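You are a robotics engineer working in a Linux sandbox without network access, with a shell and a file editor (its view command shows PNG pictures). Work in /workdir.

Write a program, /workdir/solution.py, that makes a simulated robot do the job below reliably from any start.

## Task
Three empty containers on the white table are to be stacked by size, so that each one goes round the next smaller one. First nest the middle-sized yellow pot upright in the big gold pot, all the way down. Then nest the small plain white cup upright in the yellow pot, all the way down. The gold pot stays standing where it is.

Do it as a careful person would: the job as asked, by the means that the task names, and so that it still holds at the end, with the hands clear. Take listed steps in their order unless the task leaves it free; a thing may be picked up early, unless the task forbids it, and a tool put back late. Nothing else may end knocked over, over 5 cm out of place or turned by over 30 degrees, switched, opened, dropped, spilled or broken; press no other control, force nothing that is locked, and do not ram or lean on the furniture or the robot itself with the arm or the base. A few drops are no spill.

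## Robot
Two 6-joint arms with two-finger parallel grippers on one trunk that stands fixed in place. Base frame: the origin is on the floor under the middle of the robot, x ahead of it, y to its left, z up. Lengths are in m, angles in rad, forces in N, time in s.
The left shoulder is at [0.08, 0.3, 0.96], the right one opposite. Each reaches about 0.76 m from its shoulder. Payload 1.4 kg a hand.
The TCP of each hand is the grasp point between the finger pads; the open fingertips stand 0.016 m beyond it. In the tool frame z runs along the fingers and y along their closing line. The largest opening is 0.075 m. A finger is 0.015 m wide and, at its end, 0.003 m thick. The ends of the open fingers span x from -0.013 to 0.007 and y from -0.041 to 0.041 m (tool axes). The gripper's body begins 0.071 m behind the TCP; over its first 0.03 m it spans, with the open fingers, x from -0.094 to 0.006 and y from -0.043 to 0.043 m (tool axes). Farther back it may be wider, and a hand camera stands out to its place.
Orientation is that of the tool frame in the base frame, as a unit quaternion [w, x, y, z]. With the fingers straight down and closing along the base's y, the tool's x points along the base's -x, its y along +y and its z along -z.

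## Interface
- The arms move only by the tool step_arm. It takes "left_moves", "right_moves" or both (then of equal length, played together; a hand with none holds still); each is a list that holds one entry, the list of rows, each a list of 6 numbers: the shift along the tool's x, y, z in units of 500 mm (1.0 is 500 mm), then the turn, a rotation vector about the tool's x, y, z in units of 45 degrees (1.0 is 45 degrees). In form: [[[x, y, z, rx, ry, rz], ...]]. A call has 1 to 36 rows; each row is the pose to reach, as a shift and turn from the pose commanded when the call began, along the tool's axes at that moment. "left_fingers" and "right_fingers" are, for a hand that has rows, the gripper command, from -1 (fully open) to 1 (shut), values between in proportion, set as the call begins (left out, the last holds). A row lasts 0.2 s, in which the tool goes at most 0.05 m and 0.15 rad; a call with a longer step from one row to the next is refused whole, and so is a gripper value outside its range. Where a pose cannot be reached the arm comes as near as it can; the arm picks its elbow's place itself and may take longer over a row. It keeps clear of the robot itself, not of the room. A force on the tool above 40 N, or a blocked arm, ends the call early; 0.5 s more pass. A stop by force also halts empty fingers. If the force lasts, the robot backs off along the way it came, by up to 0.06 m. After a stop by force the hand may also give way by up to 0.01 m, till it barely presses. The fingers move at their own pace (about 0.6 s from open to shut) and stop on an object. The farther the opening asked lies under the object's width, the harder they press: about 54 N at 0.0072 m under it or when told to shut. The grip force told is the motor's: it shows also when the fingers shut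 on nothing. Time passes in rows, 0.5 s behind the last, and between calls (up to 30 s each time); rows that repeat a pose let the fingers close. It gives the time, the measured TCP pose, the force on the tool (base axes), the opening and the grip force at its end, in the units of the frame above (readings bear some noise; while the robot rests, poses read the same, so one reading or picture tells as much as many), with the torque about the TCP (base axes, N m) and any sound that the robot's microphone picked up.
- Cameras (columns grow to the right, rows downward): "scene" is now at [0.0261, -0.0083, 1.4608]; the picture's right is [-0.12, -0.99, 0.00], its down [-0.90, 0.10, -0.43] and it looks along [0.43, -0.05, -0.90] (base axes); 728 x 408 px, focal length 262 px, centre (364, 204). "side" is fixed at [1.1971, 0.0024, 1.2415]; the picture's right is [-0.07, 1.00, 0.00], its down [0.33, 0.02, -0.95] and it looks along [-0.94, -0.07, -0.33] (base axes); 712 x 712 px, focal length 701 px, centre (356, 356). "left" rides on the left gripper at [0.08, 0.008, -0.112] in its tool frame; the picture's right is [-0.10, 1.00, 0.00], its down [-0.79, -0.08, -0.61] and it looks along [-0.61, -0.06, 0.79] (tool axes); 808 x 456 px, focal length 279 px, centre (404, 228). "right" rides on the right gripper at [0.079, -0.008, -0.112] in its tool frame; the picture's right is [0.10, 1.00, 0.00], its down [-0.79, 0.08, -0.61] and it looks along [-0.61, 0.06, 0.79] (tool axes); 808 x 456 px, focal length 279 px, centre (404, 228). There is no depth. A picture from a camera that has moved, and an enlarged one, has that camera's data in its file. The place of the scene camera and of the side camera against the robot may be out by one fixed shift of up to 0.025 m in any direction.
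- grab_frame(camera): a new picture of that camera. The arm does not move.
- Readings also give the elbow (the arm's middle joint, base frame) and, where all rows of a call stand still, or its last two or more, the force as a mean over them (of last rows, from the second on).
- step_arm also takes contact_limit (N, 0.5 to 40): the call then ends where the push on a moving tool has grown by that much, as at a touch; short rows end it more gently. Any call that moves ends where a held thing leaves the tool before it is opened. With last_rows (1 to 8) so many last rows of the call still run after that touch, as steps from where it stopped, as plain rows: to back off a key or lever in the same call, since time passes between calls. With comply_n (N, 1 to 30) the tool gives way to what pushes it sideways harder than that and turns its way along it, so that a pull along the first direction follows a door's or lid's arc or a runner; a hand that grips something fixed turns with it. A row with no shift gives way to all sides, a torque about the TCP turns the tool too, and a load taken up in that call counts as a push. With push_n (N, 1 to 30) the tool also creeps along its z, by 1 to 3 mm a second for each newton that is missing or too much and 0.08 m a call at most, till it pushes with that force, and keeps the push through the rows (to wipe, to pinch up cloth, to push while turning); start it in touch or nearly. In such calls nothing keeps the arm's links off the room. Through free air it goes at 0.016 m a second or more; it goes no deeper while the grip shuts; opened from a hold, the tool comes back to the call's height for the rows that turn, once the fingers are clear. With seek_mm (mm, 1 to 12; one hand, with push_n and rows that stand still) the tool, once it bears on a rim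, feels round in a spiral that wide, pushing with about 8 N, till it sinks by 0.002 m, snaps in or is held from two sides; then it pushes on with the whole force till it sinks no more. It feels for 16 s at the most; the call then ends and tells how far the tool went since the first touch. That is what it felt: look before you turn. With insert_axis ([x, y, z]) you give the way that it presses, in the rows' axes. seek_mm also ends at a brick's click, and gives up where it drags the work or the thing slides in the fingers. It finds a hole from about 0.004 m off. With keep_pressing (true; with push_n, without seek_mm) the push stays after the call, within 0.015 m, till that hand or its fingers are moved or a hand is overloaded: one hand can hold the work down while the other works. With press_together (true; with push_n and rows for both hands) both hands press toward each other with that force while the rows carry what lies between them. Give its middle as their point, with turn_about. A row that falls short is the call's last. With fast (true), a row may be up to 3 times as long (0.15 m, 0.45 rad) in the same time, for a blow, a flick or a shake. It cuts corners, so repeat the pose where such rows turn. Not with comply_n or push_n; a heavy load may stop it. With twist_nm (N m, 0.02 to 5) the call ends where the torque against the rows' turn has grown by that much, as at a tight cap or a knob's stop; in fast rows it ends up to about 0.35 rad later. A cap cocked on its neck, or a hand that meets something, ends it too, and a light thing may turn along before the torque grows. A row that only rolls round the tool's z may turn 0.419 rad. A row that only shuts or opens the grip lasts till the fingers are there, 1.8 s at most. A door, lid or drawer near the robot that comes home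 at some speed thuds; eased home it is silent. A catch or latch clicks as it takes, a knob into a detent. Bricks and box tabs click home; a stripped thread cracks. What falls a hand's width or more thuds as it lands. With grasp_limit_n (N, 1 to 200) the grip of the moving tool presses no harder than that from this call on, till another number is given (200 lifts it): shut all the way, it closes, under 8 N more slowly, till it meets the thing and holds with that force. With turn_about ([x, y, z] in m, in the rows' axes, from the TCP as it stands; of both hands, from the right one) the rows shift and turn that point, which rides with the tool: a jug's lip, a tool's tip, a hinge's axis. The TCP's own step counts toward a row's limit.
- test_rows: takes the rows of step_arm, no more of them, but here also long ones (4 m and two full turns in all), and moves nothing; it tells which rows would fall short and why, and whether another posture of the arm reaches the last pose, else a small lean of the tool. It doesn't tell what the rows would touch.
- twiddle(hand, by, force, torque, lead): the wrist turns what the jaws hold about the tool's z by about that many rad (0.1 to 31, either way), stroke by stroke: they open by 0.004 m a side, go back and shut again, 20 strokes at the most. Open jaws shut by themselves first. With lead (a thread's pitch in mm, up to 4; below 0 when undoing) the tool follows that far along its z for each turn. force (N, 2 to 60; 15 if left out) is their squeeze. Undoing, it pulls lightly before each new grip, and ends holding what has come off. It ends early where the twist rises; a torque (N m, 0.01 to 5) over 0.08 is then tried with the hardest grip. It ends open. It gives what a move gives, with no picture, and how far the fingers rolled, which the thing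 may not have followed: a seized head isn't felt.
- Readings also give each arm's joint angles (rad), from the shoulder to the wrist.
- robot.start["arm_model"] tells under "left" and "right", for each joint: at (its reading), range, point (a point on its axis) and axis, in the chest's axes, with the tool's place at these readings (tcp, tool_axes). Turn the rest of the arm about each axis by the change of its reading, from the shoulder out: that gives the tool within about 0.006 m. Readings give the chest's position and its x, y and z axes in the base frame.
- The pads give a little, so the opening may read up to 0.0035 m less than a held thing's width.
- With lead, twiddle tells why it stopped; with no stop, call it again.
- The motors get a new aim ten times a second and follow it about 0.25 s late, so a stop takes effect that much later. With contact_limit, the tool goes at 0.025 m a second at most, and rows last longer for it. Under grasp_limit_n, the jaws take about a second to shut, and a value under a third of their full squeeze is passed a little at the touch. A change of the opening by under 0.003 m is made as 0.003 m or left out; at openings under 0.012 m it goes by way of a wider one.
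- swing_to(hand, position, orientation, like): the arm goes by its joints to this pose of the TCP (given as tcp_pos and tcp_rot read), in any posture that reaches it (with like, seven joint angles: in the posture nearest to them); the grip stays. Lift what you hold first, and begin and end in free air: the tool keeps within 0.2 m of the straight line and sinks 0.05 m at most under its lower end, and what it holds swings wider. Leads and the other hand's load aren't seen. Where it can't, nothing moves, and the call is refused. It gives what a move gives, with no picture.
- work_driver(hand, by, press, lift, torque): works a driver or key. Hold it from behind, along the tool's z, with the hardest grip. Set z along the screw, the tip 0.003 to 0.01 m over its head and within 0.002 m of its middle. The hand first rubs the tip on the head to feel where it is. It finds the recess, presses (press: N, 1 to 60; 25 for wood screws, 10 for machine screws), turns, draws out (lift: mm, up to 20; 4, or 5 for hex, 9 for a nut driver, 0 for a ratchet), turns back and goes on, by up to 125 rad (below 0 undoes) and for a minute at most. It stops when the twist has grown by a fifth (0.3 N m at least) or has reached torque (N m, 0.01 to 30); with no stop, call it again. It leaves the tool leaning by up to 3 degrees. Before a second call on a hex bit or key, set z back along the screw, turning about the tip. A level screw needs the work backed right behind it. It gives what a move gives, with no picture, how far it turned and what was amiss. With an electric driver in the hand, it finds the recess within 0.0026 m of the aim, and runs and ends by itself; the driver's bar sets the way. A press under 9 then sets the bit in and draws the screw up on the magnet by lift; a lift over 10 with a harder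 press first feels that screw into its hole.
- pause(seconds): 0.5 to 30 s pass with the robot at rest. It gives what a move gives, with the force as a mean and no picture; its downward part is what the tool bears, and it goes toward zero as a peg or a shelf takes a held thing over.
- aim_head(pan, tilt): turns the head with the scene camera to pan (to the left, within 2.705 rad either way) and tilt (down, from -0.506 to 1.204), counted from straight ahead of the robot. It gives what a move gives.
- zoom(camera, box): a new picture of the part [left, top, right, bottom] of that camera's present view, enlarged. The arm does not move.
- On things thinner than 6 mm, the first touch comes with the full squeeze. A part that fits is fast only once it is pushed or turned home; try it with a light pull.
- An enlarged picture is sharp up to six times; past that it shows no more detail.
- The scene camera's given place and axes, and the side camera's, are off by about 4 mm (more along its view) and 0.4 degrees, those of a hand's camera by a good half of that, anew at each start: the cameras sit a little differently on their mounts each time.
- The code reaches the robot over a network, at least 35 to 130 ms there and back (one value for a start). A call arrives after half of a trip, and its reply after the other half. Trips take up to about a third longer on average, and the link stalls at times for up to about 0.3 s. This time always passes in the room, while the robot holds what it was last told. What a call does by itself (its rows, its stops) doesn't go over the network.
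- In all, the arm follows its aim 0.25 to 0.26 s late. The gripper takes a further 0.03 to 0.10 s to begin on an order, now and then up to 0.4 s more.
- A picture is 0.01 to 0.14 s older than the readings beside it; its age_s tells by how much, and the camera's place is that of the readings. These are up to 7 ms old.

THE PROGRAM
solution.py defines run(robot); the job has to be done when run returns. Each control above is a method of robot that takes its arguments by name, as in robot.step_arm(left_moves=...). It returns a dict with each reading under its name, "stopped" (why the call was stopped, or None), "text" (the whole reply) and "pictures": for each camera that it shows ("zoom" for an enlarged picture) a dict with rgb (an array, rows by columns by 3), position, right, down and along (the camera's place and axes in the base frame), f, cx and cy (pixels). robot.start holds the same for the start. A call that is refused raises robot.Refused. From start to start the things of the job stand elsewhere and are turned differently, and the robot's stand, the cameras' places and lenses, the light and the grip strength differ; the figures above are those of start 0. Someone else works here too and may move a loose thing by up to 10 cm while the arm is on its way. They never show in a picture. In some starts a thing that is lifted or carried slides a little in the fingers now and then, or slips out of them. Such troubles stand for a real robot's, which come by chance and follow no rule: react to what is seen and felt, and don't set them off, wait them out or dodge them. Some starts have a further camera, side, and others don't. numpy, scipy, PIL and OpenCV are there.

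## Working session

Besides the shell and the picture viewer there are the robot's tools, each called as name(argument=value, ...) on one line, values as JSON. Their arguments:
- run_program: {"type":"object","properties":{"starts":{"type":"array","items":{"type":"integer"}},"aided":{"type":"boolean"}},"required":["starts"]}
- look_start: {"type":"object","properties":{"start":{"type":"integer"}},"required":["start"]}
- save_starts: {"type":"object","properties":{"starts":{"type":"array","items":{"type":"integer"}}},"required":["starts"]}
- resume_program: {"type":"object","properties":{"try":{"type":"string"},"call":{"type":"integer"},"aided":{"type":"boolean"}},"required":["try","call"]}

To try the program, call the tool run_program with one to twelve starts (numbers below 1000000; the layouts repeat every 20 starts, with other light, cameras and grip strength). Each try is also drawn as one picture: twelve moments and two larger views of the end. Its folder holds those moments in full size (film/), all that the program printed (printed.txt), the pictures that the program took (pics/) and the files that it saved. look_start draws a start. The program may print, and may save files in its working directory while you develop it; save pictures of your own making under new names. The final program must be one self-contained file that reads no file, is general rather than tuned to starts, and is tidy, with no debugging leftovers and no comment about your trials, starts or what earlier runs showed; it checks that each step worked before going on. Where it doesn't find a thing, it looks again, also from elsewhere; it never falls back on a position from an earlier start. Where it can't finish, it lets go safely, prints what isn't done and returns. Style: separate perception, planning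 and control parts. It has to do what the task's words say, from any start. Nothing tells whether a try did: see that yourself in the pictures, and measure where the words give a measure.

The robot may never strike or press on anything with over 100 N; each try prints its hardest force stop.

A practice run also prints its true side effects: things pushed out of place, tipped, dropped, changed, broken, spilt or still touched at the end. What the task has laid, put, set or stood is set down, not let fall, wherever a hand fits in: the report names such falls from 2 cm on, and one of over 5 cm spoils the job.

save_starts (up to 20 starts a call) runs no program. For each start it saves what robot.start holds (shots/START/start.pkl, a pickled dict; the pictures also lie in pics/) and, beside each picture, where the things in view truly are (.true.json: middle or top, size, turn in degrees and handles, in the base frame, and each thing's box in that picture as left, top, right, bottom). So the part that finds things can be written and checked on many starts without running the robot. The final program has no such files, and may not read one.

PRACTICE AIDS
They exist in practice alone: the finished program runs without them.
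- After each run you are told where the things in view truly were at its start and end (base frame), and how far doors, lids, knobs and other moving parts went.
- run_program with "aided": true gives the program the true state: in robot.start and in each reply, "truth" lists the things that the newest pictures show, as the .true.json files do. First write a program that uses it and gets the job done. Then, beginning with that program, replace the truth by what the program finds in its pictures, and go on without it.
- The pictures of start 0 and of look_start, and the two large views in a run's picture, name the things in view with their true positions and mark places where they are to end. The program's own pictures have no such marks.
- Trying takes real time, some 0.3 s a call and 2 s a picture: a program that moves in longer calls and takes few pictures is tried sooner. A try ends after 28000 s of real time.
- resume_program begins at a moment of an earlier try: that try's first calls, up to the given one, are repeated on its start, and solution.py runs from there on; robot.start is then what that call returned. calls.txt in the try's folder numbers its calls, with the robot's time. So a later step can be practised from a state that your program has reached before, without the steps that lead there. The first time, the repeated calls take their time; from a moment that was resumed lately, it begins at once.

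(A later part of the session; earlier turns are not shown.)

View /workdir/tmp/m0.png

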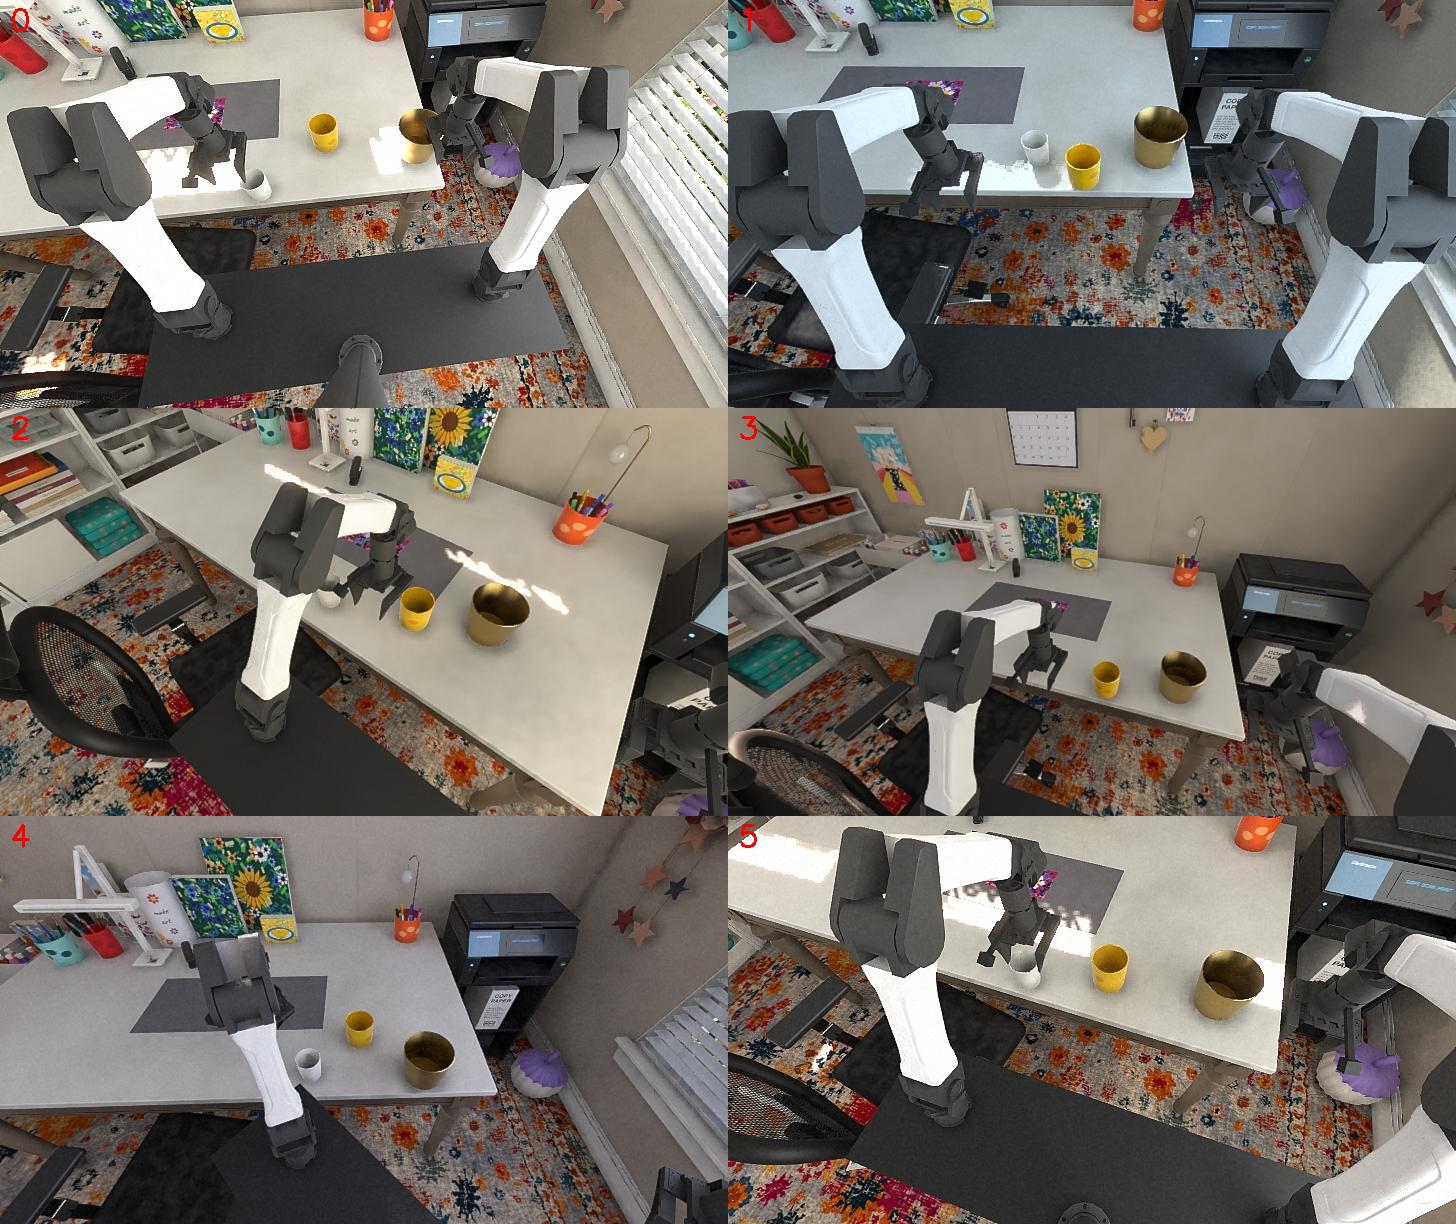

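View /workdir/tmp/m1.png

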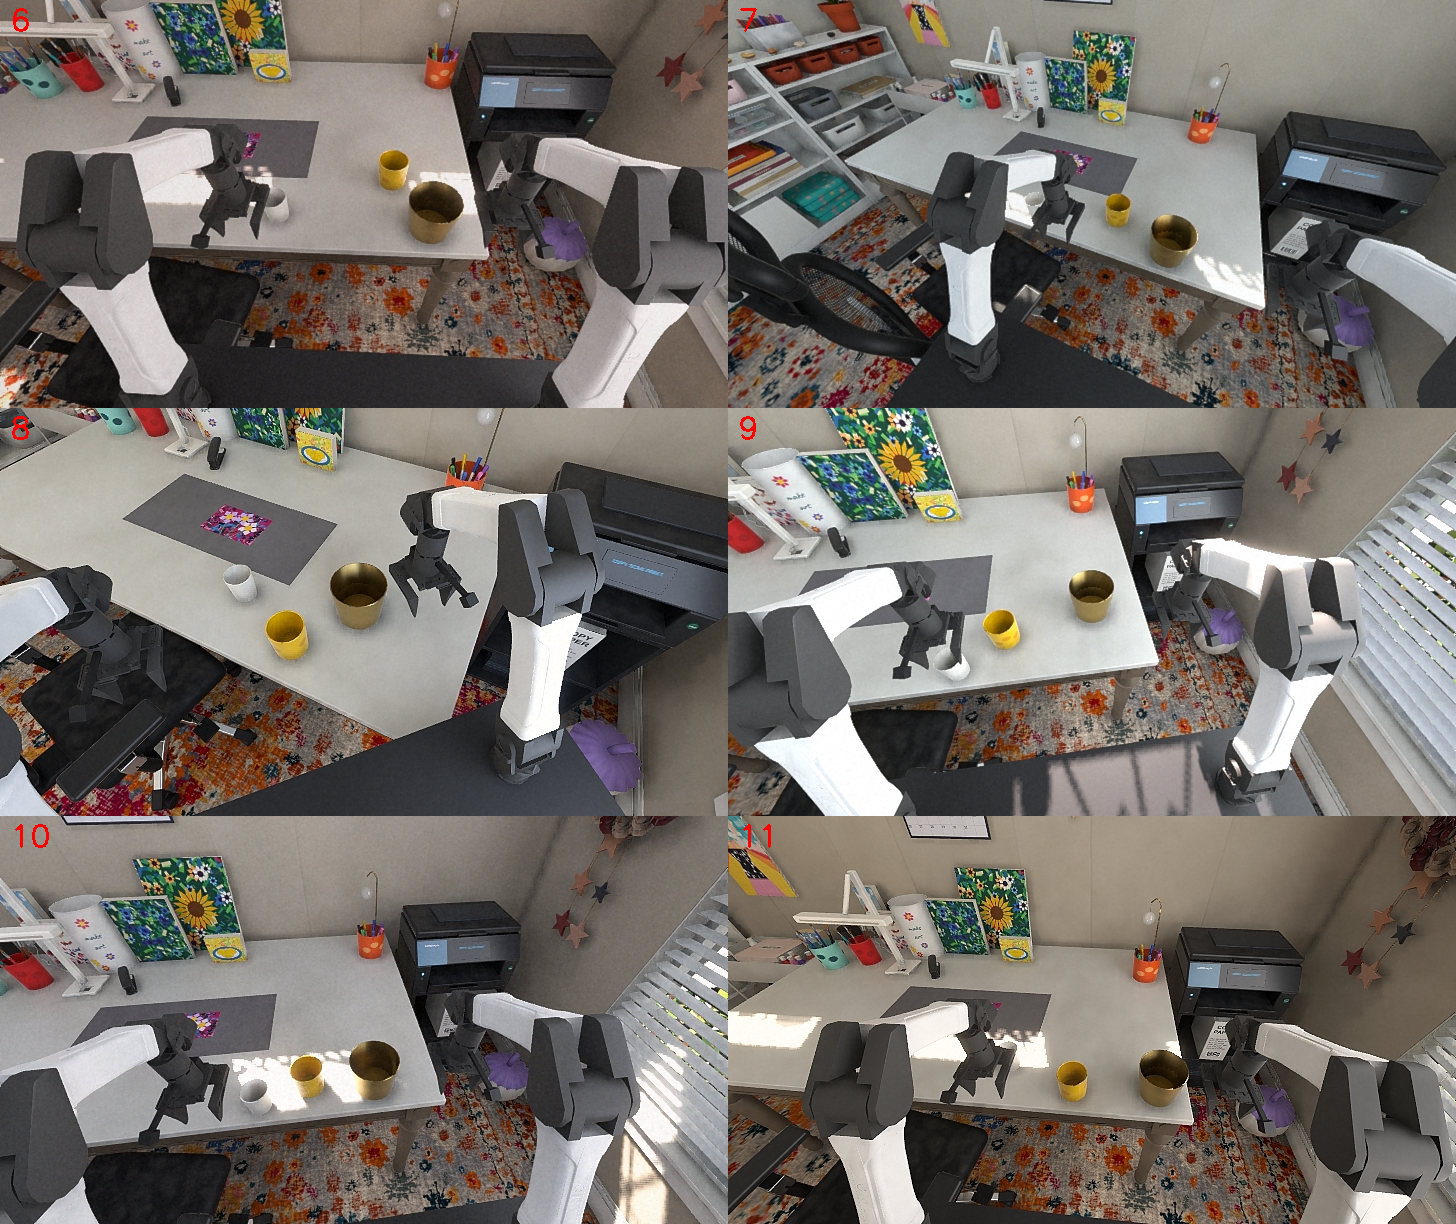

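View /workdir/tmp/m2.png

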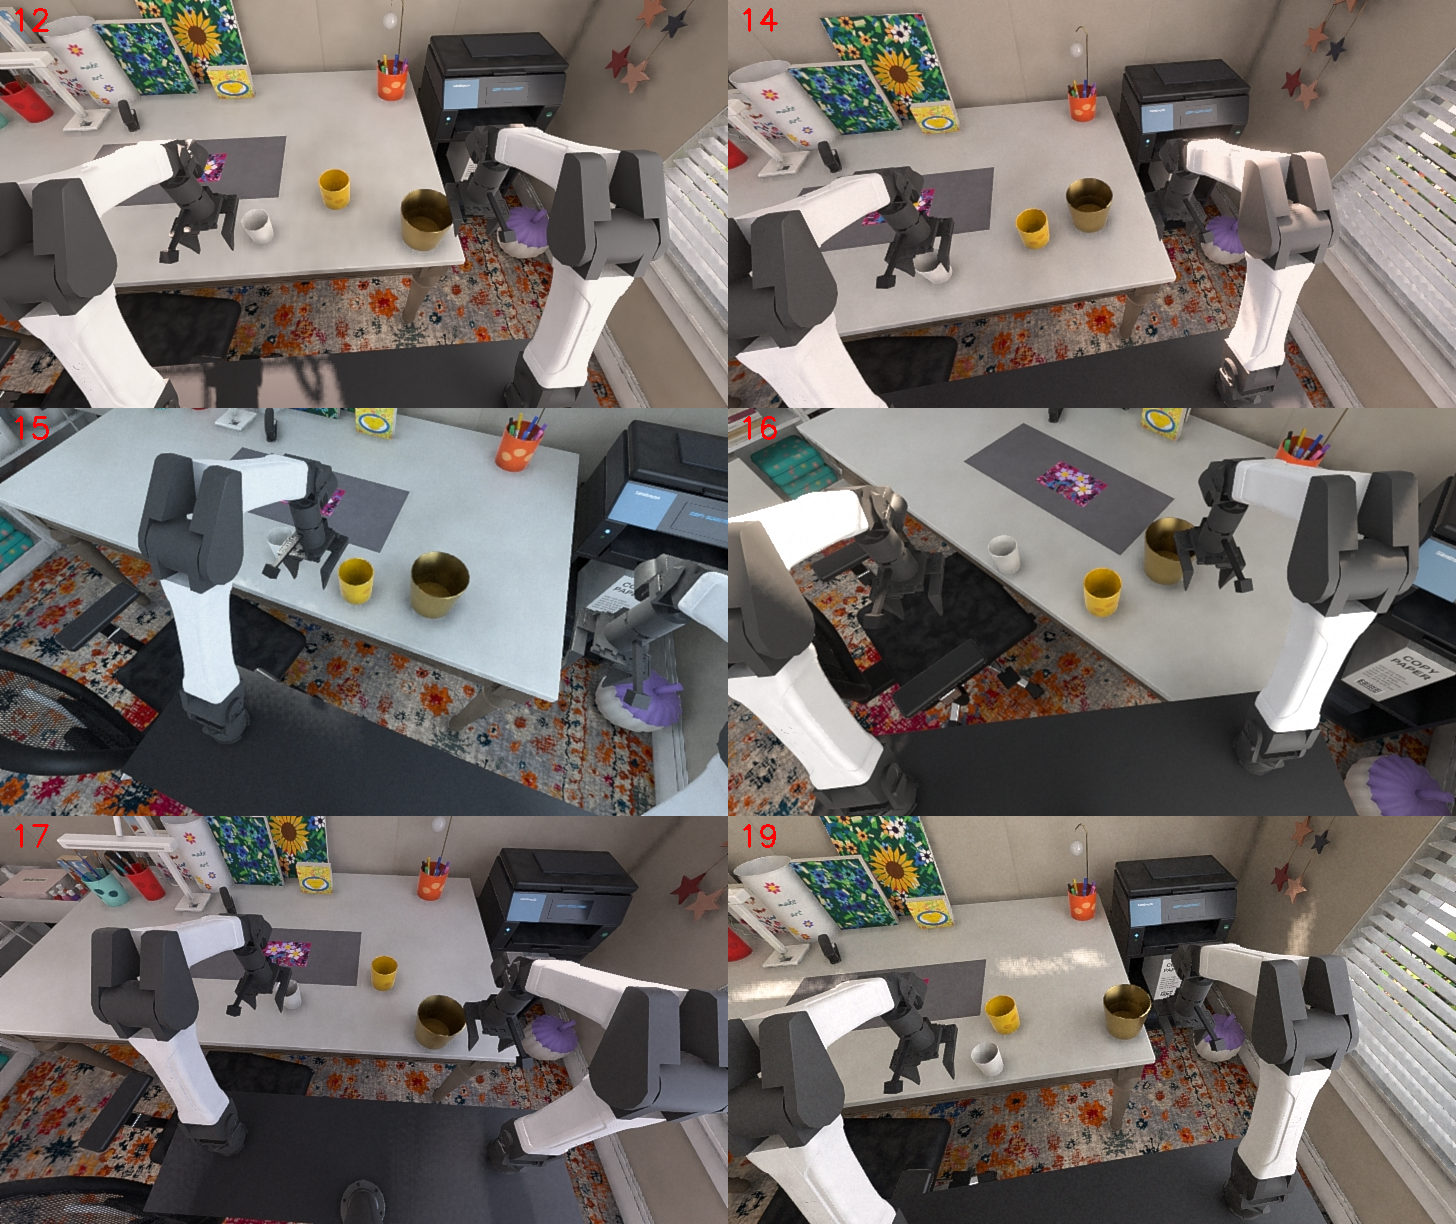

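```bash
mkdir -p /workdir/dev; cd /workdir/dev; cat > kin.py <<'E'
import numpy as np
from scipy.spatial.transform import Rotation as Rot
def rod(a,t):
    K=np.array([[0,-a[2],a[1]],[a[2],0,-a[0]],[-a[1],a[0],0]])
    return np.eye(3)+np.sin(t)*K+(1-np.cos(t))*K@K
class Kin:
    def __init__(s,start,side):
        m=start['arm_model'][side]
        s.idx=[i for i,a in enumerate(m['axis']) if np.linalg.norm(a)>.5]
        C=np.array(start['chest axes']).T; c=np.array(start['chest position'])
        s.at=np.array(m['at'])[s.idx]; s.rng=np.array(m['range'])[s.idx]
        s.pt=np.array(m['point'])[s.idx]@C.T+c
        a=np.array(m['axis'])[s.idx]@C.T; s.ax=a/np.linalg.norm(a,axis=1)[:,None]
        s.tcp=C@np.array(m['tcp'])+c; s.R=Rot.from_matrix(C@np.array(m['tool_axes']).T).as_matrix()
    def fk(s,q):
        R=np.eye(3);t=np.zeros(3);P=[];A=[]
        for i in range(6):
            P.append(R@s.pt[i]+t);A.append(R@s.ax[i])
            Q=rod(s.ax[i],q[i]-s.at[i]); t=t+R@(s.pt[i]-Q@s.pt[i]);R=R@Q
        return R@s.tcp+t,R@s.R,np.array(P),np.array(A)
    def ik(s,p,R,q0=None,margin=0.03,it=60):
        if q0 is None:
            q=np.array([0,.8,1.8,.8,1.57,0.]); az=np.arctan2(p[1]-s.pt[0][1],p[0]-s.pt[0][0]); q[0]=az*s.ax[0][2]
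        else: q=q0.copy()
        for _ in range(it):
            pp,RR,P,A=s.fk(q)
            e=np.r_[p-pp,.2*Rot.from_matrix(R@RR.T).as_rotvec()]
            if np.linalg.norm(e)<2e-4: return q,True
            J=np.vstack([np.cross(A,pp-P).T,.2*A.T])
            dq=J.T@np.linalg.solve(J@J.T+1e-4*np.eye(6),e)
            dq*=min(1,.4/np.abs(dq).max())
            q=np.clip(q+dq,s.rng[:,0]+margin,s.rng[:,1]-margin)
        return q,False
def toolR(az,tilt):
    f=np.array([np.cos(az),np.sin(az),0]);up=np.array([0,0,1.])
    z=f*np.sin(tilt)-up*np.cos(tilt); y=np.cross(up,f)
    return np.column_stack([np.cross(y,z),y,z])
E
cat > reach.py <<'E'
from kin import *
import pickle,json,glob
s=pickle.load(open('../shots/0/start.pkl','rb'))
k=Kin(s,'left')
print(k.fk(k.at)[:2])
for z in (0.83,0.86,0.92,0.96,0.99,1.03):
    out=[]
    for t in (0,10,20,25,30,35,40,45,50,55,60,70):
        ok=[r for r in np.arange(0.15,0.8,0.01) if k.ik(np.array([0.06+r,0.3,z]),toolR(0,np.radians(t)),margin=0.05,it=30)[1]]
        out.append(f'{t}:{min(ok):.2f}-{max(ok):.2f}' if ok else f'{t}:--')
    print(z,' '.join(out))
for i in range(20):
    try: s=pickle.load(open(f'../shots/{i}/start.pkl','rb'))
    except: continue
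    seen={}
    for f in glob.glob(f'../shots/{i}/pics/*.true.json'):
        for th in json.load(open(f))['things']: seen[th['name']]=np.array(th['centre'][:2])
    d={n:[np.linalg.norm(seen[n]-[0.06,y]) for y in (.3,-.3)] for n in ('marker pot','pencil pot','mixing cup')}
    print(i,{n:np.round(v,2).tolist() for n,v in d.items()},'Y',round(np.maximum(d['marker pot'],d['pencil pot']).min(),2),'C',round(np.maximum(d['mixing cup'],d['pencil pot']).min(),2))
E
python3 reach.py
```

```text
(array([0.3992, 0.2994, 0.8882]), array([[-0.99989867,  0.0111207 ,  0.00888732],
       [ 0.01117956,  0.99991572,  0.006601  ],
       [-0.00881316,  0.00669969, -0.99993872]]))
0.83 0:0.15-0.47 10:0.15-0.52 20:0.15-0.56 25:0.15-0.58 30:0.15-0.60 35:0.16-0.63 40:0.20-0.65 45:0.23-0.67 50:0.26-0.68 55:0.28-0.70 60:0.30-0.72 70:0.33-0.74
0.86 0:0.15-0.46 10:0.15-0.51 20:0.15-0.55 25:0.15-0.57 30:0.15-0.60 35:0.15-0.62 40:0.15-0.64 45:0.15-0.66 50:0.22-0.68 55:0.26-0.70 60:0.29-0.71 70:0.33-0.74
0.92 0:0.15-0.43 10:0.15-0.49 20:0.15-0.53 25:0.15-0.55 30:0.15-0.58 35:0.15-0.60 40:0.15-0.62 45:0.15-0.64 50:0.15-0.67 55:0.16-0.69 60:0.18-0.70 70:0.29-0.74
0.96 0:0.15-0.39 10:0.15-0.46 20:0.15-0.51 25:0.15-0.54 30:0.15-0.56 35:0.15-0.58 40:0.15-0.61 45:0.15-0.63 50:0.15-0.65 55:0.15-0.67 60:0.16-0.69 70:0.20-0.73
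0.99 0:0.15-0.35 10:0.15-0.43 20:0.15-0.50 25:0.15-0.52 30:0.15-0.54 35:0.15-0.57 40:0.15-0.59 45:0.15-0.62 50:0.15-0.64 55:0.15-0.66 60:0.15-0.68 70:0.19-0.72
1.03 0:-- 10:0.15-0.38 20:0.15-0.46 25:0.15-0.49 30:0.15-0.52 35:0.15-0.54 40:0.15-0.57 45:0.15-0.59 50:0.15-0.62 55:0.15-0.64 60:0.15-0.66 70:0.16-0.70
0 {'marker pot': [0.59, 0.64], 'pencil pot': [0.72, 0.47], 'mixing cup': [0.37, 0.66]} Y 0.64 C 0.66
1 {'marker pot': [0.58, 0.61], 'pencil pot': [0.77, 0.62], 'mixing cup': [0.6, 0.75]} Y 0.62 C 0.75
2 {'marker pot': [0.46, 0.7], 'pencil pot': [0.61, 0.65], 'mixing cup': [0.4, 0.85]} Y 0.61 C 0.61
3 {'marker pot': [0.5, 0.63], 'pencil pot': [0.68, 0.57], 'mixing cup': [0.51, 0.85]} Y 0.63 C 0.68
4 {'marker pot': [0.41, 0.86], 'pencil pot': [0.41, 0.68], 'mixing cup': [0.25, 0.81]} Y 0.41 C 0.41
5 {'marker pot': [0.47, 0.61], 'pencil pot': [0.65, 0.49], 'mixing cup': [0.37, 0.73]} Y 0.61 C 0.65
6 {'marker pot': [0.72, 0.67], 'pencil pot': [0.65, 0.48], 'mixing cup': [0.48, 0.75]} Y 0.67 C 0.65
7 {'marker pot': [0.58, 0.75], 'pencil pot': [0.59, 0.57], 'mixing cup': [0.51, 0.91]} Y 0.59 C 0.59
8 {'marker pot': [0.5, 0.52], 'pencil pot': [0.66, 0.48], 'mixing cup': [0.65, 0.74]} Y 0.52 C 0.66
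9 {'marker pot': [0.48, 0.67], 'pencil pot': [0.67, 0.58], 'mixing cup': [0.37, 0.72]} Y 0.67 C 0.67
10 {'marker pot': [0.52, 0.6], 'pencil pot': [0.62, 0.49], 'mixing cup': [0.43, 0.66]} Y 0.6 C 0.62
11 {'marker pot': [0.49, 0.59], 'pencil pot': [0.66, 0.48], 'mixing cup': [0.52, 0.81]} Y 0.59 C 0.66
12 {'marker pot': [0.62, 0.65], 'pencil pot': [0.66, 0.42], 'mixing cup': [0.44, 0.7]} Y 0.65 C 0.66
14 {'marker pot': [0.52, 0.6], 'pencil pot': [0.66, 0.55], 'mixing cup': [0.39, 0.75]} Y 0.6 C 0.66
15 {'marker pot': [0.43, 0.67], 'pencil pot': [0.55, 0.58], 'mixing cup': [0.49, 0.89]} Y 0.55 C 0.55
16 {'marker pot': [0.55, 0.44], 'pencil pot': [0.75, 0.48], 'mixing cup': [0.56, 0.7]} Y 0.48 C 0.7
17 {'marker pot': [0.64, 0.61], 'pencil pot': [0.61, 0.36], 'mixing cup': [0.44, 0.73]} Y 0.61 C 0.61
19 {'marker pot': [0.59, 0.74], 'pencil pot': [0.71, 0.52], 'mixing cup': [0.43, 0.66]} Y 0.71 C 0.66
```

```bash
cd /workdir; cat > solution.py <<'E'
import numpy as np, os, sys
def proj(p,P):
    d=np.array(P)-p['position']
    return np.array([p['cx']+p['f']*d@p['right']/(d@p['along']),p['cy']+p['f']*d@p['down']/(d@p['along'])]),d@p['along']
def run(robot):
    print(os.getcwd(),sys.path[:3],[a for a in dir(robot) if not a.startswith('_')])
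    s=robot.start
    print(s['truth'])
    T={t['name']:t for t in s['truth']} if isinstance(s['truth'],list) else None
    for cam in ('side','scene'):
        p=s['pictures'][cam]
        for n,t in T.items():
            uv,d=proj(p,t['centre']); h=p['f']*t['size'][0]*.8/d
            r=robot.zoom(camera=cam,box=[int(uv[0]-h),int(uv[1]-h),int(uv[0]+h),int(uv[1]+h)])
            z=r['pictures']['zoom']
            print(cam,n,uv,h,{k:(v if k!='rgb' else v.shape) for k,v in z.items()},list(r.keys()))
    p=s['pictures']['side']
    for side in ('left','right'):
        uv,d=proj(p,np.array(s[side+'_tcp_pos'])+[0,0,.05]); h=p['f']*.13/d
        r=robot.zoom(camera='side',box=[max(0,int(uv[0]-h)),int(uv[1]-h),min(712,int(uv[0]+h)),int(uv[1]+h)])
    print(r['text'])
    r=robot.step_arm(left_moves=[[[0,0,-0.05*i,0,0,0] for i in range(1,5)]])
    print(r['text'],list(r.keys()),list(r['pictures']))
    r=robot.test_rows(left_moves=[[[-0.1*i,0,0,0,0,0] for i in range(1,5)]])
    print(r)
    r=robot.pause(seconds=1)
    print(r['text'],list(r.keys()))
    r=robot.aim_head(pan=0.1,tilt=0.9)
    print(r['text'],list(r.keys()),list(r['pictures']))
    r=robot.grab_frame(camera='left')
    print(r['text'],list(r.keys()),list(r['pictures']))
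E
```

```text
(no output)
```

run_program(starts=[0], aided=true)

```text
start 0: the program ran to its end; ended at 5 s after 13 calls; force stops 0; side effects: none; picture: runs/002_start0/film.png
truly, at the start (base frame, m): marker pot middle [0.593, 0.047, 0.805], turned 175.0 degrees; pencil pot middle [0.527, -0.248, 0.818], turned 108.0 degrees; mixing cup middle [0.424, 0.256, 0.8], turned 57.0 degrees
truly, at the end (base frame, m): marker pot middle [0.593, 0.047, 0.805], turned 175.0 degrees; pencil pot middle [0.527, -0.248, 0.818], turned 108.0 degrees; mixing cup middle [0.424, 0.256, 0.8], turned 57.0 degrees
pos: [0.3987, 0.2982, 0.984]
left_tcp_rot: [0.002, 0.007, 1.0, 0.003]
left_wrist_force: [0.2, 0.3, -1.0]
left_mean force: [-0.61, 0.28, -1.05]
left_wrist_torque: [-0.02, -0.06, -0.07]
left_finger_gap: 0.075
left_gripper_force: 0.2
left_joint angles: [0.009, 0.433, 0.0, 1.279, 1.426, 1.578, -0.005]
left_elbow: [0.191, 0.2991, 1.2003]
right_tcp_pos: [0.396, -0.3013, 0.8862]
right_tcp_rot: [-0.004, 0.002, 1.0, 0.001]
right_wrist_force: [0.3, -0.2, -0.2]
right_mean force: [0.05, -0.04, 0.11]
right_wrist_torque: [0.01, -0.05, 0.01]
right_finger_gap: 0.075
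right_gripper_force: 0.1
right_joint angles: [-0.005, 0.468, 0.0, 1.623, 1.059, 1.569, -0.002]
right_elbow: [0.199, -0.3009, 1.196]
chest position: [-0.0, 0.0001, 0.96]
chest axes: [[1.0, 0.0, 0.0], [0.0, 1.0, 0.0], [0.0, 0.0, 1.0]]
head pan, tilt: [-0.115, 1.126] ['stopped', 'text', 'time', 'left_tcp_pos', 'left_tcp_rot', 'left_wrist_force', 'left_mean force', 'left_wrist_torque', 'left_finger_gap', 'left_gripper_force', 'left_joint angles', 'left_elbow', 'right_tcp_pos', 'right_tcp_rot', 'right_wrist_force', 'right_mean force', 'right_wrist_torque', 'right_finger_gap', 'right_gripper_force', 'right_joint angles', 'right_elbow', 'chest position', 'chest axes', 'head pan, tilt', 'truth', 'pictures']
time: 4.9
left_tcp_pos: [0.3987, 0.2982, 0.9841]
left_tcp_rot: [0.002, 0.007, 1.0, 0.003]
left_wrist_force: [0.0, -0.3, -1.0]
left_wrist_torque: [0.01, -0.02, -0.01]
left_finger_gap: 0.075
left_gripper_force: 0.0
left_joint angles: [0.009, 0.433, 0.0, 1.279, 1.426, 1.578, -0.005]
left_elbow: [0.191, 0.2991, 1.2003]
right_tcp_pos: [0.396, -0.3013, 0.8862]
right_tcp_rot: [-0.004, 0.002, 1.0, 0.001]
right_wrist_force: [0.4, -0.4, 0.2]
right_wrist_torque: [0.0, 0.02, 0.0]
right_finger_gap: 0.075
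right_gripper_force: 0.0
right_joint angles: [-0.005, 0.468, 0.0, 1.623, 1.059, 1.569, -0.002]
right_elbow: [0.199, -0.3009, 1.196]
chest position: [-0.0, 0.0001, 0.96]
chest axes: [[1.0, 0.0, 0.0], [0.0, 1.0, 0.0], [0.0, 0.0, 1.0]]
head pan, tilt: [0.098, 0.901] ['stopped', 'text', 'time', 'left_tcp_pos', 'left_tcp_rot', 'left_wrist_force', 'left_wrist_torque', 'left_finger_gap', 'left_gripper_force', 'left_joint angles', 'left_elbow', 'right_tcp_pos', 'right_tcp_rot', 'right_wrist_force', 'right_wrist_torque', 'right_finger_gap', 'right_gripper_force', 'right_joint angles', 'right_elbow', 'chest position', 'chest axes', 'head pan, tilt', 'truth', 'pictures'] []
taken ['stopped', 'text', 'taken', 'truth', 'pictures'] ['left']
```

```bash
cd /workdir; ls runs/002_start0 runs/002_start0/*/; cat runs/002_start0/calls.txt | cut -c1-200; grep -v -E '^(left_|right_|chest)' runs/002_start0/printed.txt | cut -c1-1200; python3 -c "
import glob,cv2,numpy as np
f=sorted(glob.glob('runs/002_start0/pics/*zoom*.png'))
ims=[cv2.resize(cv2.imread(x),(480,480)) for x in f]
cv2.imwrite('tmp/a.png',np.vstack([np.hstack(ims[:3]),np.hstack(ims[3:6])]))
cv2.imwrite('tmp/b.png',np.hstack([cv2.resize(cv2.imread(x),(700,700)) for x in f[6:]]))
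"
```

```text
runs/002_start0:
calls.txt
film
film.png
pics
printed.txt
solution.py

runs/002_start0/film/:
00_0s.png
01_0s.png
02_0s.png
03_0s.png
04_0s.png
05_0s.png
06_5s.png
07_5s.png
08_5s.png
09_5s.png
10_5s.png
11_5s.png

runs/002_start0/pics/:
000_left.json
000_left.png
000_right.json
000_right.png
000_scene.json
000_scene.png
000_side.json
000_side.png
001_zoom.json
001_zoom.png
002_zoom.json
002_zoom.png
003_zoom.json
003_zoom.png
004_zoom.json
004_zoom.png
005_zoom.json
005_zoom.png
006_zoom.json
006_zoom.png
007_zoom.json
007_zoom.png
008_zoom.json
008_zoom.png
013_left.json
013_left.png
1 0.1 s zoom
2 0.2 s zoom
3 0.3 s zoom
4 0.3 s zoom
5 0.4 s zoom
6 0.5 s zoom
7 0.6 s zoom
8 0.7 s zoom
9 2.0 s step_arm
10 2.1 s test_rows
11 3.7 s pause
12 4.9 s aim_head
13 4.9 s grab_frame
[{'name': 'marker pot', 'centre': [0.593, 0.047, 0.805], 'size': [0.09, 0.086, 0.09], 'yaw': 175.0, 'tilt': 0, 'foot_top_z': [0.76, 0.85]}, {'name': 'pencil pot', 'centre': [0.527, -0.248, 0.818], 'size': [0.14, 0.133, 0.115], 'yaw': 108.0, 'tilt': 0, 'foot_top_z': [0.76, 0.875]}, {'name': 'mixing cup', 'centre': [0.424, 0.256, 0.8], 'size': [0.072, 0.07, 0.08], 'yaw': 57.0, 'tilt': 0, 'foot_top_z': [0.76, 0.84]}]
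side marker pot [444.6192063  570.17253731] 71.16277894579312 {'position': array([1.1971, 0.0024, 1.2415]), 'right': array([-0.0748,  0.9972,  0.    ]), 'down': array([ 0.326 ,  0.0245, -0.9451]), 'along': array([-0.9424, -0.0707, -0.3269]), 'f': 3512.9, 'cx': -85.2, 'cy': -717.0, 'age_s': 0.085, 'rgb': (712, 712, 3)} ['stopped', 'text', '5.01 times; it has an f, cx and cy of its own', 'truth', 'pictures']
side pencil pot [178.48087493 512.24893865] 99.62220798545626 {'position': array([1.1971, 0.0024, 1.2415]), 'right': array([-0.0748,  0.9972,  0.    ]), 'down': array([ 0.326 ,  0.0245, -0.9451]), 'along': array([-0.9424, -0.0707, -0.3269]), 'f': 2494.2, 'cx': 989.7, 'cy': -197.6, 'age_s': 0.064, 'rgb': (712, 712, 3)} ['stopped', 'text', '3.56 times; it has an f, cx and cy of its own', 'truth', 'pictures']
side mixing cup [610.6169344  496.48956756] 47.20017785029109 {'position': array([1.1971, 0.0024, 1.2415]), 'right': array([-0.0748,  0.9972,  0.    ]), 'down': array([ 0.326 ,  0.0245, -0.9451]), 'along': array([-0.9424, -0.0707, -0.3269]), 'f': 5306.7, 'cx': -1567.9, 'cy': -704.4, 'age_s': 0.088, 'rgb': (712, 712, 3)} ['stopped', 'text', '7.57 times; it has an f, cx and cy of its own', 'truth', 'pictures']
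scene marker pot [326.19513206 134.75089176] 22.64796551764523 {'position': array([ 0.0261, -0.0083,  1.4608]), 'right': array([-0.1151, -0.9934,  0.    ]), 'down': array([-0.8966,  0.1039, -0.4306]), 'along': array([ 0.4277, -0.0495, -0.9026]), 'f': 2371.9, 'cx': 713.1, 'cy': 834.1, 'age_s': 0.078, 'rgb': (408, 728, 3)} ['stopped', 'text', '9.07 times; it has an f, cx and cy of its own', 'truth', 'pictures']
scene pencil pot [422.55139564 140.01159419] 36.3382289002824 {'position': array([ 0.0261, -0.0083,  1.4608]), 'right': array([-0.1151, -0.9934,  0.    ]), 'down': array([-0.8966,  0.1039, -0.4306]), 'along': array([ 0.4277, -0.0495, -0.9026]), 'f': 1462.1, 'cx': 39.8, 'cy': 564.5, 'age_s': 0.091, 'rgb': (408, 728, 3)} ['stopped', 'text', '5.59 times; it has an f, cx and cy of its own', 'truth', 'pictures']
scene mixing cup [256.9510078  188.46242203] 19.996574554674194 {'position': array([ 0.0261, -0.0083,  1.4608]), 'right': array([-0.1151, -0.9934,  0.    ]), 'down': array([-0.8966,  0.1039, -0.4306]), 'along': array([ 0.4277, -0.0495, -0.9026]), 'f': 2668.4, 'cx': 1465.6, 'cy': 367.2, 'age_s': 0.094, 'rgb': (408, 728, 3)} ['stopped', 'text', '10.20 times; it has an f, cx and cy of its own', 'truth', 'pictures']
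3.42 times; it has an f, cx and cy of its own
time: 2.0
left joints allow a turn about the tool's z of: [2.094, -2.094]
head pan, tilt: [-0.115, 1.126] ['stopped', 'text', 'time', 'left_tcp_pos', 'left_tcp_rot', 'left_wrist_force', 'left_wrist_torque', 'left_finger_gap', 'left_gripper_force', 'left_joint angles', 'left_elbow', 'right_tcp_pos', 'right_tcp_rot', 'right_wrist_force', 'right_wrist_torque', 'right_finger_gap', 'right_gripper_force', 'right_joint angles', 'right_elbow', "left joints allow a turn about the tool's z of", 'chest position', 'chest axes', 'head pan, tilt', 'truth', 'pictures'] []
{'stopped': None, 'text': 'left hand would fall short: row 1, 2, 3, 4 (row 1: joint 4 at its end (1 is at the shoulder); short by 0.01 m and 0.0 rad; no clear posture reaches the last pose from here; it does with the tool turned by [0.0, -0.524, 0.0] rad about the base axes)', 'left hand would fall short': 'row 1, 2, 3, 4 (row 1: joint 4 at its end (1 is at the shoulder); short by 0.01 m and 0.0 rad; no clear posture reaches the last pose from here; it does with the tool turned by [0.0, -0.524, 0.0] rad about the base axes)', 'truth': [{'name': 'marker pot', 'centre': [0.593, 0.047, 0.805], 'size': [0.09, 0.086, 0.09], 'yaw': 175.0, 'tilt': 0, 'foot_top_z': [0.76, 0.85]}, {'name': 'pencil pot', 'centre': [0.527, -0.248, 0.818], 'size': [0.14, 0.133, 0.115], 'yaw': 108.0, 'tilt': 0, 'foot_top_z': [0.76, 0.875]}, {'name': 'mixing cup', 'centre': [0.424, 0.256, 0.8], 'size': [0.072, 0.07, 0.08], 'yaw': 57.0, 'tilt': 0, 'foot_top_z': [0.76, 0.84]}], 'pictures': {}}
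time: 3.7
head pan, tilt: [-0.115, 1.126] ['stopped', 'text', 'time', 'left_tcp_pos', 'left_tcp_rot', 'left_wrist_force', 'left_mean force', 'left_wrist_torque', 'left_finger_gap', 'left_gripper_force', 'left_joint angles', 'left_elbow', 'right_tcp_pos', 'right_tcp_rot', 'right_wrist_force', 'right_mean force', 'right_wrist_torque', 'right_finger_gap', 'right_gripper_force', 'right_joint angles', 'right_elbow', 'chest position', 'chest axes', 'head pan, tilt', 'truth', 'pictures']
time: 4.9
head pan, tilt: [0.098, 0.901] ['stopped', 'text', 'time', 'left_tcp_pos', 'left_tcp_rot', 'left_wrist_force', 'left_wrist_torque', 'left_finger_gap', 'left_gripper_force', 'left_joint angles', 'left_elbow', 'right_tcp_pos', 'right_tcp_rot', 'right_wrist_force', 'right_wrist_torque', 'right_finger_gap', 'right_gripper_force', 'right_joint angles', 'right_elbow', 'chest position', 'chest axes', 'head pan, tilt', 'truth', 'pictures'] []
taken ['stopped', 'text', 'taken', 'truth', 'pictures'] ['left']
```

View /workdir/tmp/a.png

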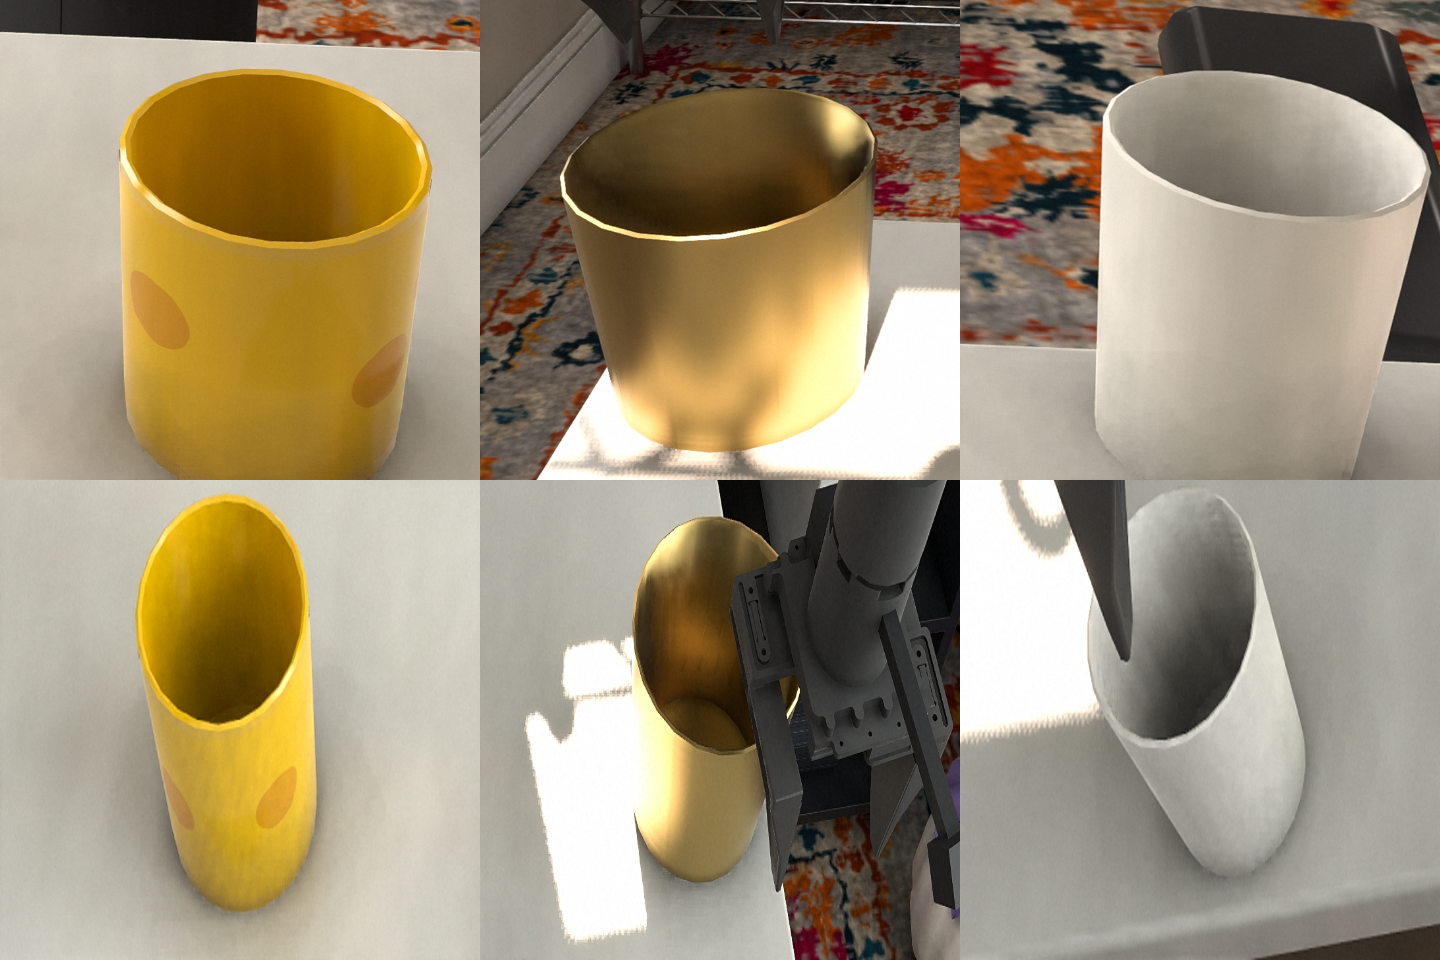

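View /workdir/tmp/b.png

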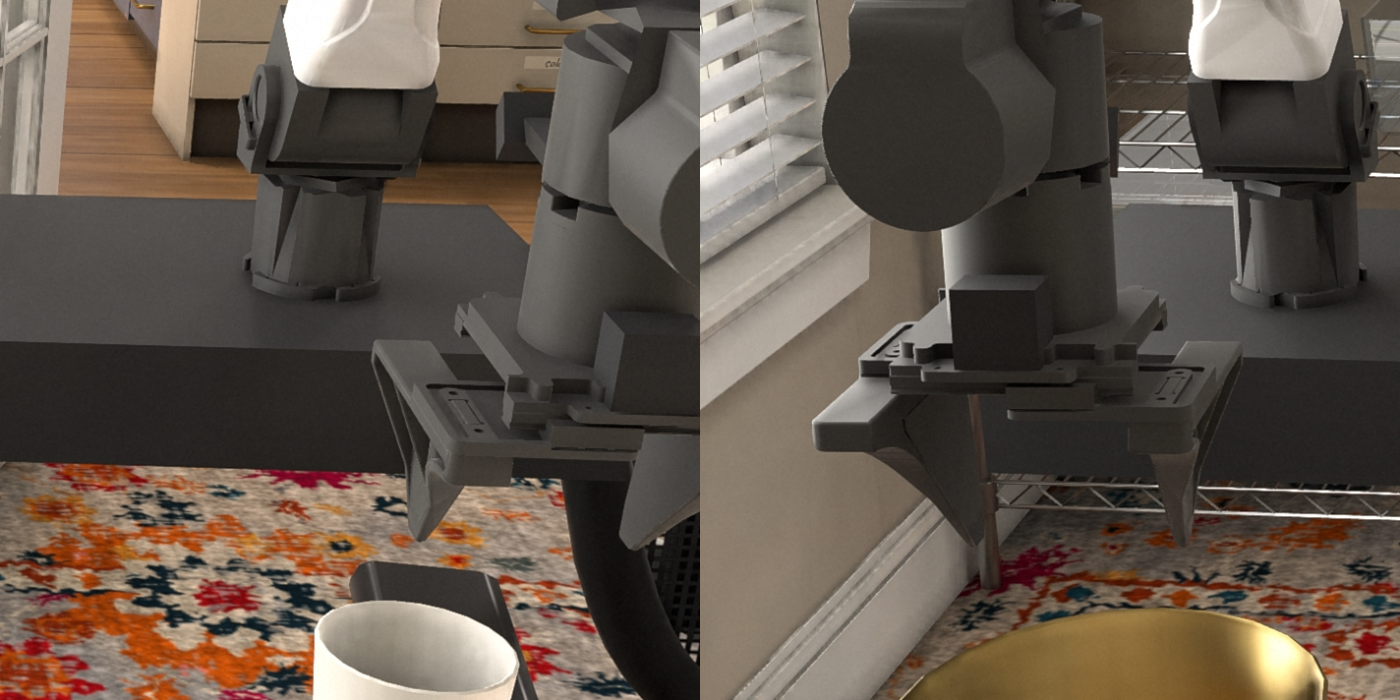

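```bash
cd /workdir/dev; cat > shp.py <<'E'
import numpy as np,cv2,json
from scipy.optimize import least_squares
from scipy.ndimage import map_coordinates,gaussian_filter
def load(f):
    j=json.load(open(f.replace('.png','.json'))); j={k:np.array(v) if isinstance(v,list) else v for k,v in j.items()}
    j['rgb']=cv2.imread(f)[...,::-1]; return j
def proj(p,P):
    d=P-p['position']; z=d@p['along']
    return np.stack([p['cx']+p['f']*(d@p['right'])/z,p['cy']+p['f']*(d@p['down'])/z],-1)
def contour(p,x,H):
    c=x[:3];Rt,Rb,w=x[3:6]
    v=p['position']-c; a0=np.arctan2(v[1],v[0]); D=np.hypot(*v[:2])
    k=(Rt-Rb)/H
    b=np.arccos((Rt+k*v[2])/D)
    def ring(r,z,a): return c+np.stack([r*np.cos(a),r*np.sin(a),z+0*a],-1)
    L=[ring(Rt,0,a0+np.linspace(0,2*np.pi,80)),ring(Rt-w,0,a0+np.linspace(0,2*np.pi,80)),ring(Rb,-H,a0+np.linspace(-b,b,30))]
    s=np.linspace(0.05,.9,20)
    for sg in (-1,1): L.append(ring(Rt-(Rt-Rb)*s,-H*s,a0+sg*b+0*s))
    return [proj(p,l) for l in L]
if __name__=='__main__':
    T=[([0.593,0.047,0.85],.045,.042,.09),([0.527,-0.248,0.875],.07,.06,.115),([0.424,0.256,0.84],.036,.031,.08)]
    out=[]
    for i in range(6):
        p=load(f'../runs/002_start0/pics/00{i+1}_zoom.png'); c,Rt,Rb,H=T[i%3]
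        x=np.r_[c,Rt,Rb,.0025]
        x[:3]+= np.array([0,.0095,-.012]) if i<3 else np.array([0,0.003,0.008])
        im=p['rgb'].astype(float)
        for rng in (25,15,8,5,3,3):
            g=gaussian_filter(im,(1.2,1.2,0))
            L=contour(p,x,H); U=np.vstack(L); N=np.vstack([np.gradient(l,axis=0) for l in L]); N=np.c_[-N[:,1],N[:,0]];N/=np.linalg.norm(N,axis=1)[:,None]
            t=np.arange(-rng,rng+.1,.5)
            S=U[:,None]+N[:,None]*t[None,:,None]-.5
            V=np.stack([map_coordinates(g[...,k],[S[...,1],S[...,0]],order=1,mode='nearest') for k in range(3)],-1)
            G=np.linalg.norm(np.gradient(V,axis=1),axis=2); j=G.argmax(1); E=U+N*t[j][:,None]; wt=np.minimum(G.max(1),2)
            def res(y): return np.r_[wt*((np.vstack(contour(p,y,H))-E)*N).sum(1),(y[3]-Rt)*1e5,(y[5]-.0025)*(1e5 if rng>5 else 10)]
            x=least_squares(res,x,loss='cauchy',f_scale=rng/3,x_scale=.001).x
        print(i,np.round(x[:3]-c,4),np.round(x[3:],4))
        v=np.ascontiguousarray(p['rgb'][...,::-1])
        for u in np.vstack(contour(p,x,H)): cv2.circle(v,(int(u[0]),int(u[1])),1,(0,0,255),-1)
        out.append(v if i<3 else v[:,160:568])
    cv2.imwrite('../tmp/a.png',np.vstack([np.hstack([cv2.resize(o,(500,500)) for o in out[3*r:3*r+3]]) for r in range(2)]))
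E
python3 shp.py
```

```text
0 [-0.015   0.0096 -0.0231] [0.045  0.0441 0.    ]
1 [ 0.0119  0.0087 -0.0048] [0.0678 0.0579 0.    ]
2 [-0.0174  0.0171 -0.0215] [0.036  0.0313 0.    ]
3 [ 0.0187  0.0069 -0.0152] [0.0434 0.0418 0.0002]
4 [ 0.022   0.0051 -0.0188] [0.07   0.0584 0.    ]
5 [ 0.0324  0.016  -0.0379] [0.036  0.0321 0.0001]
```

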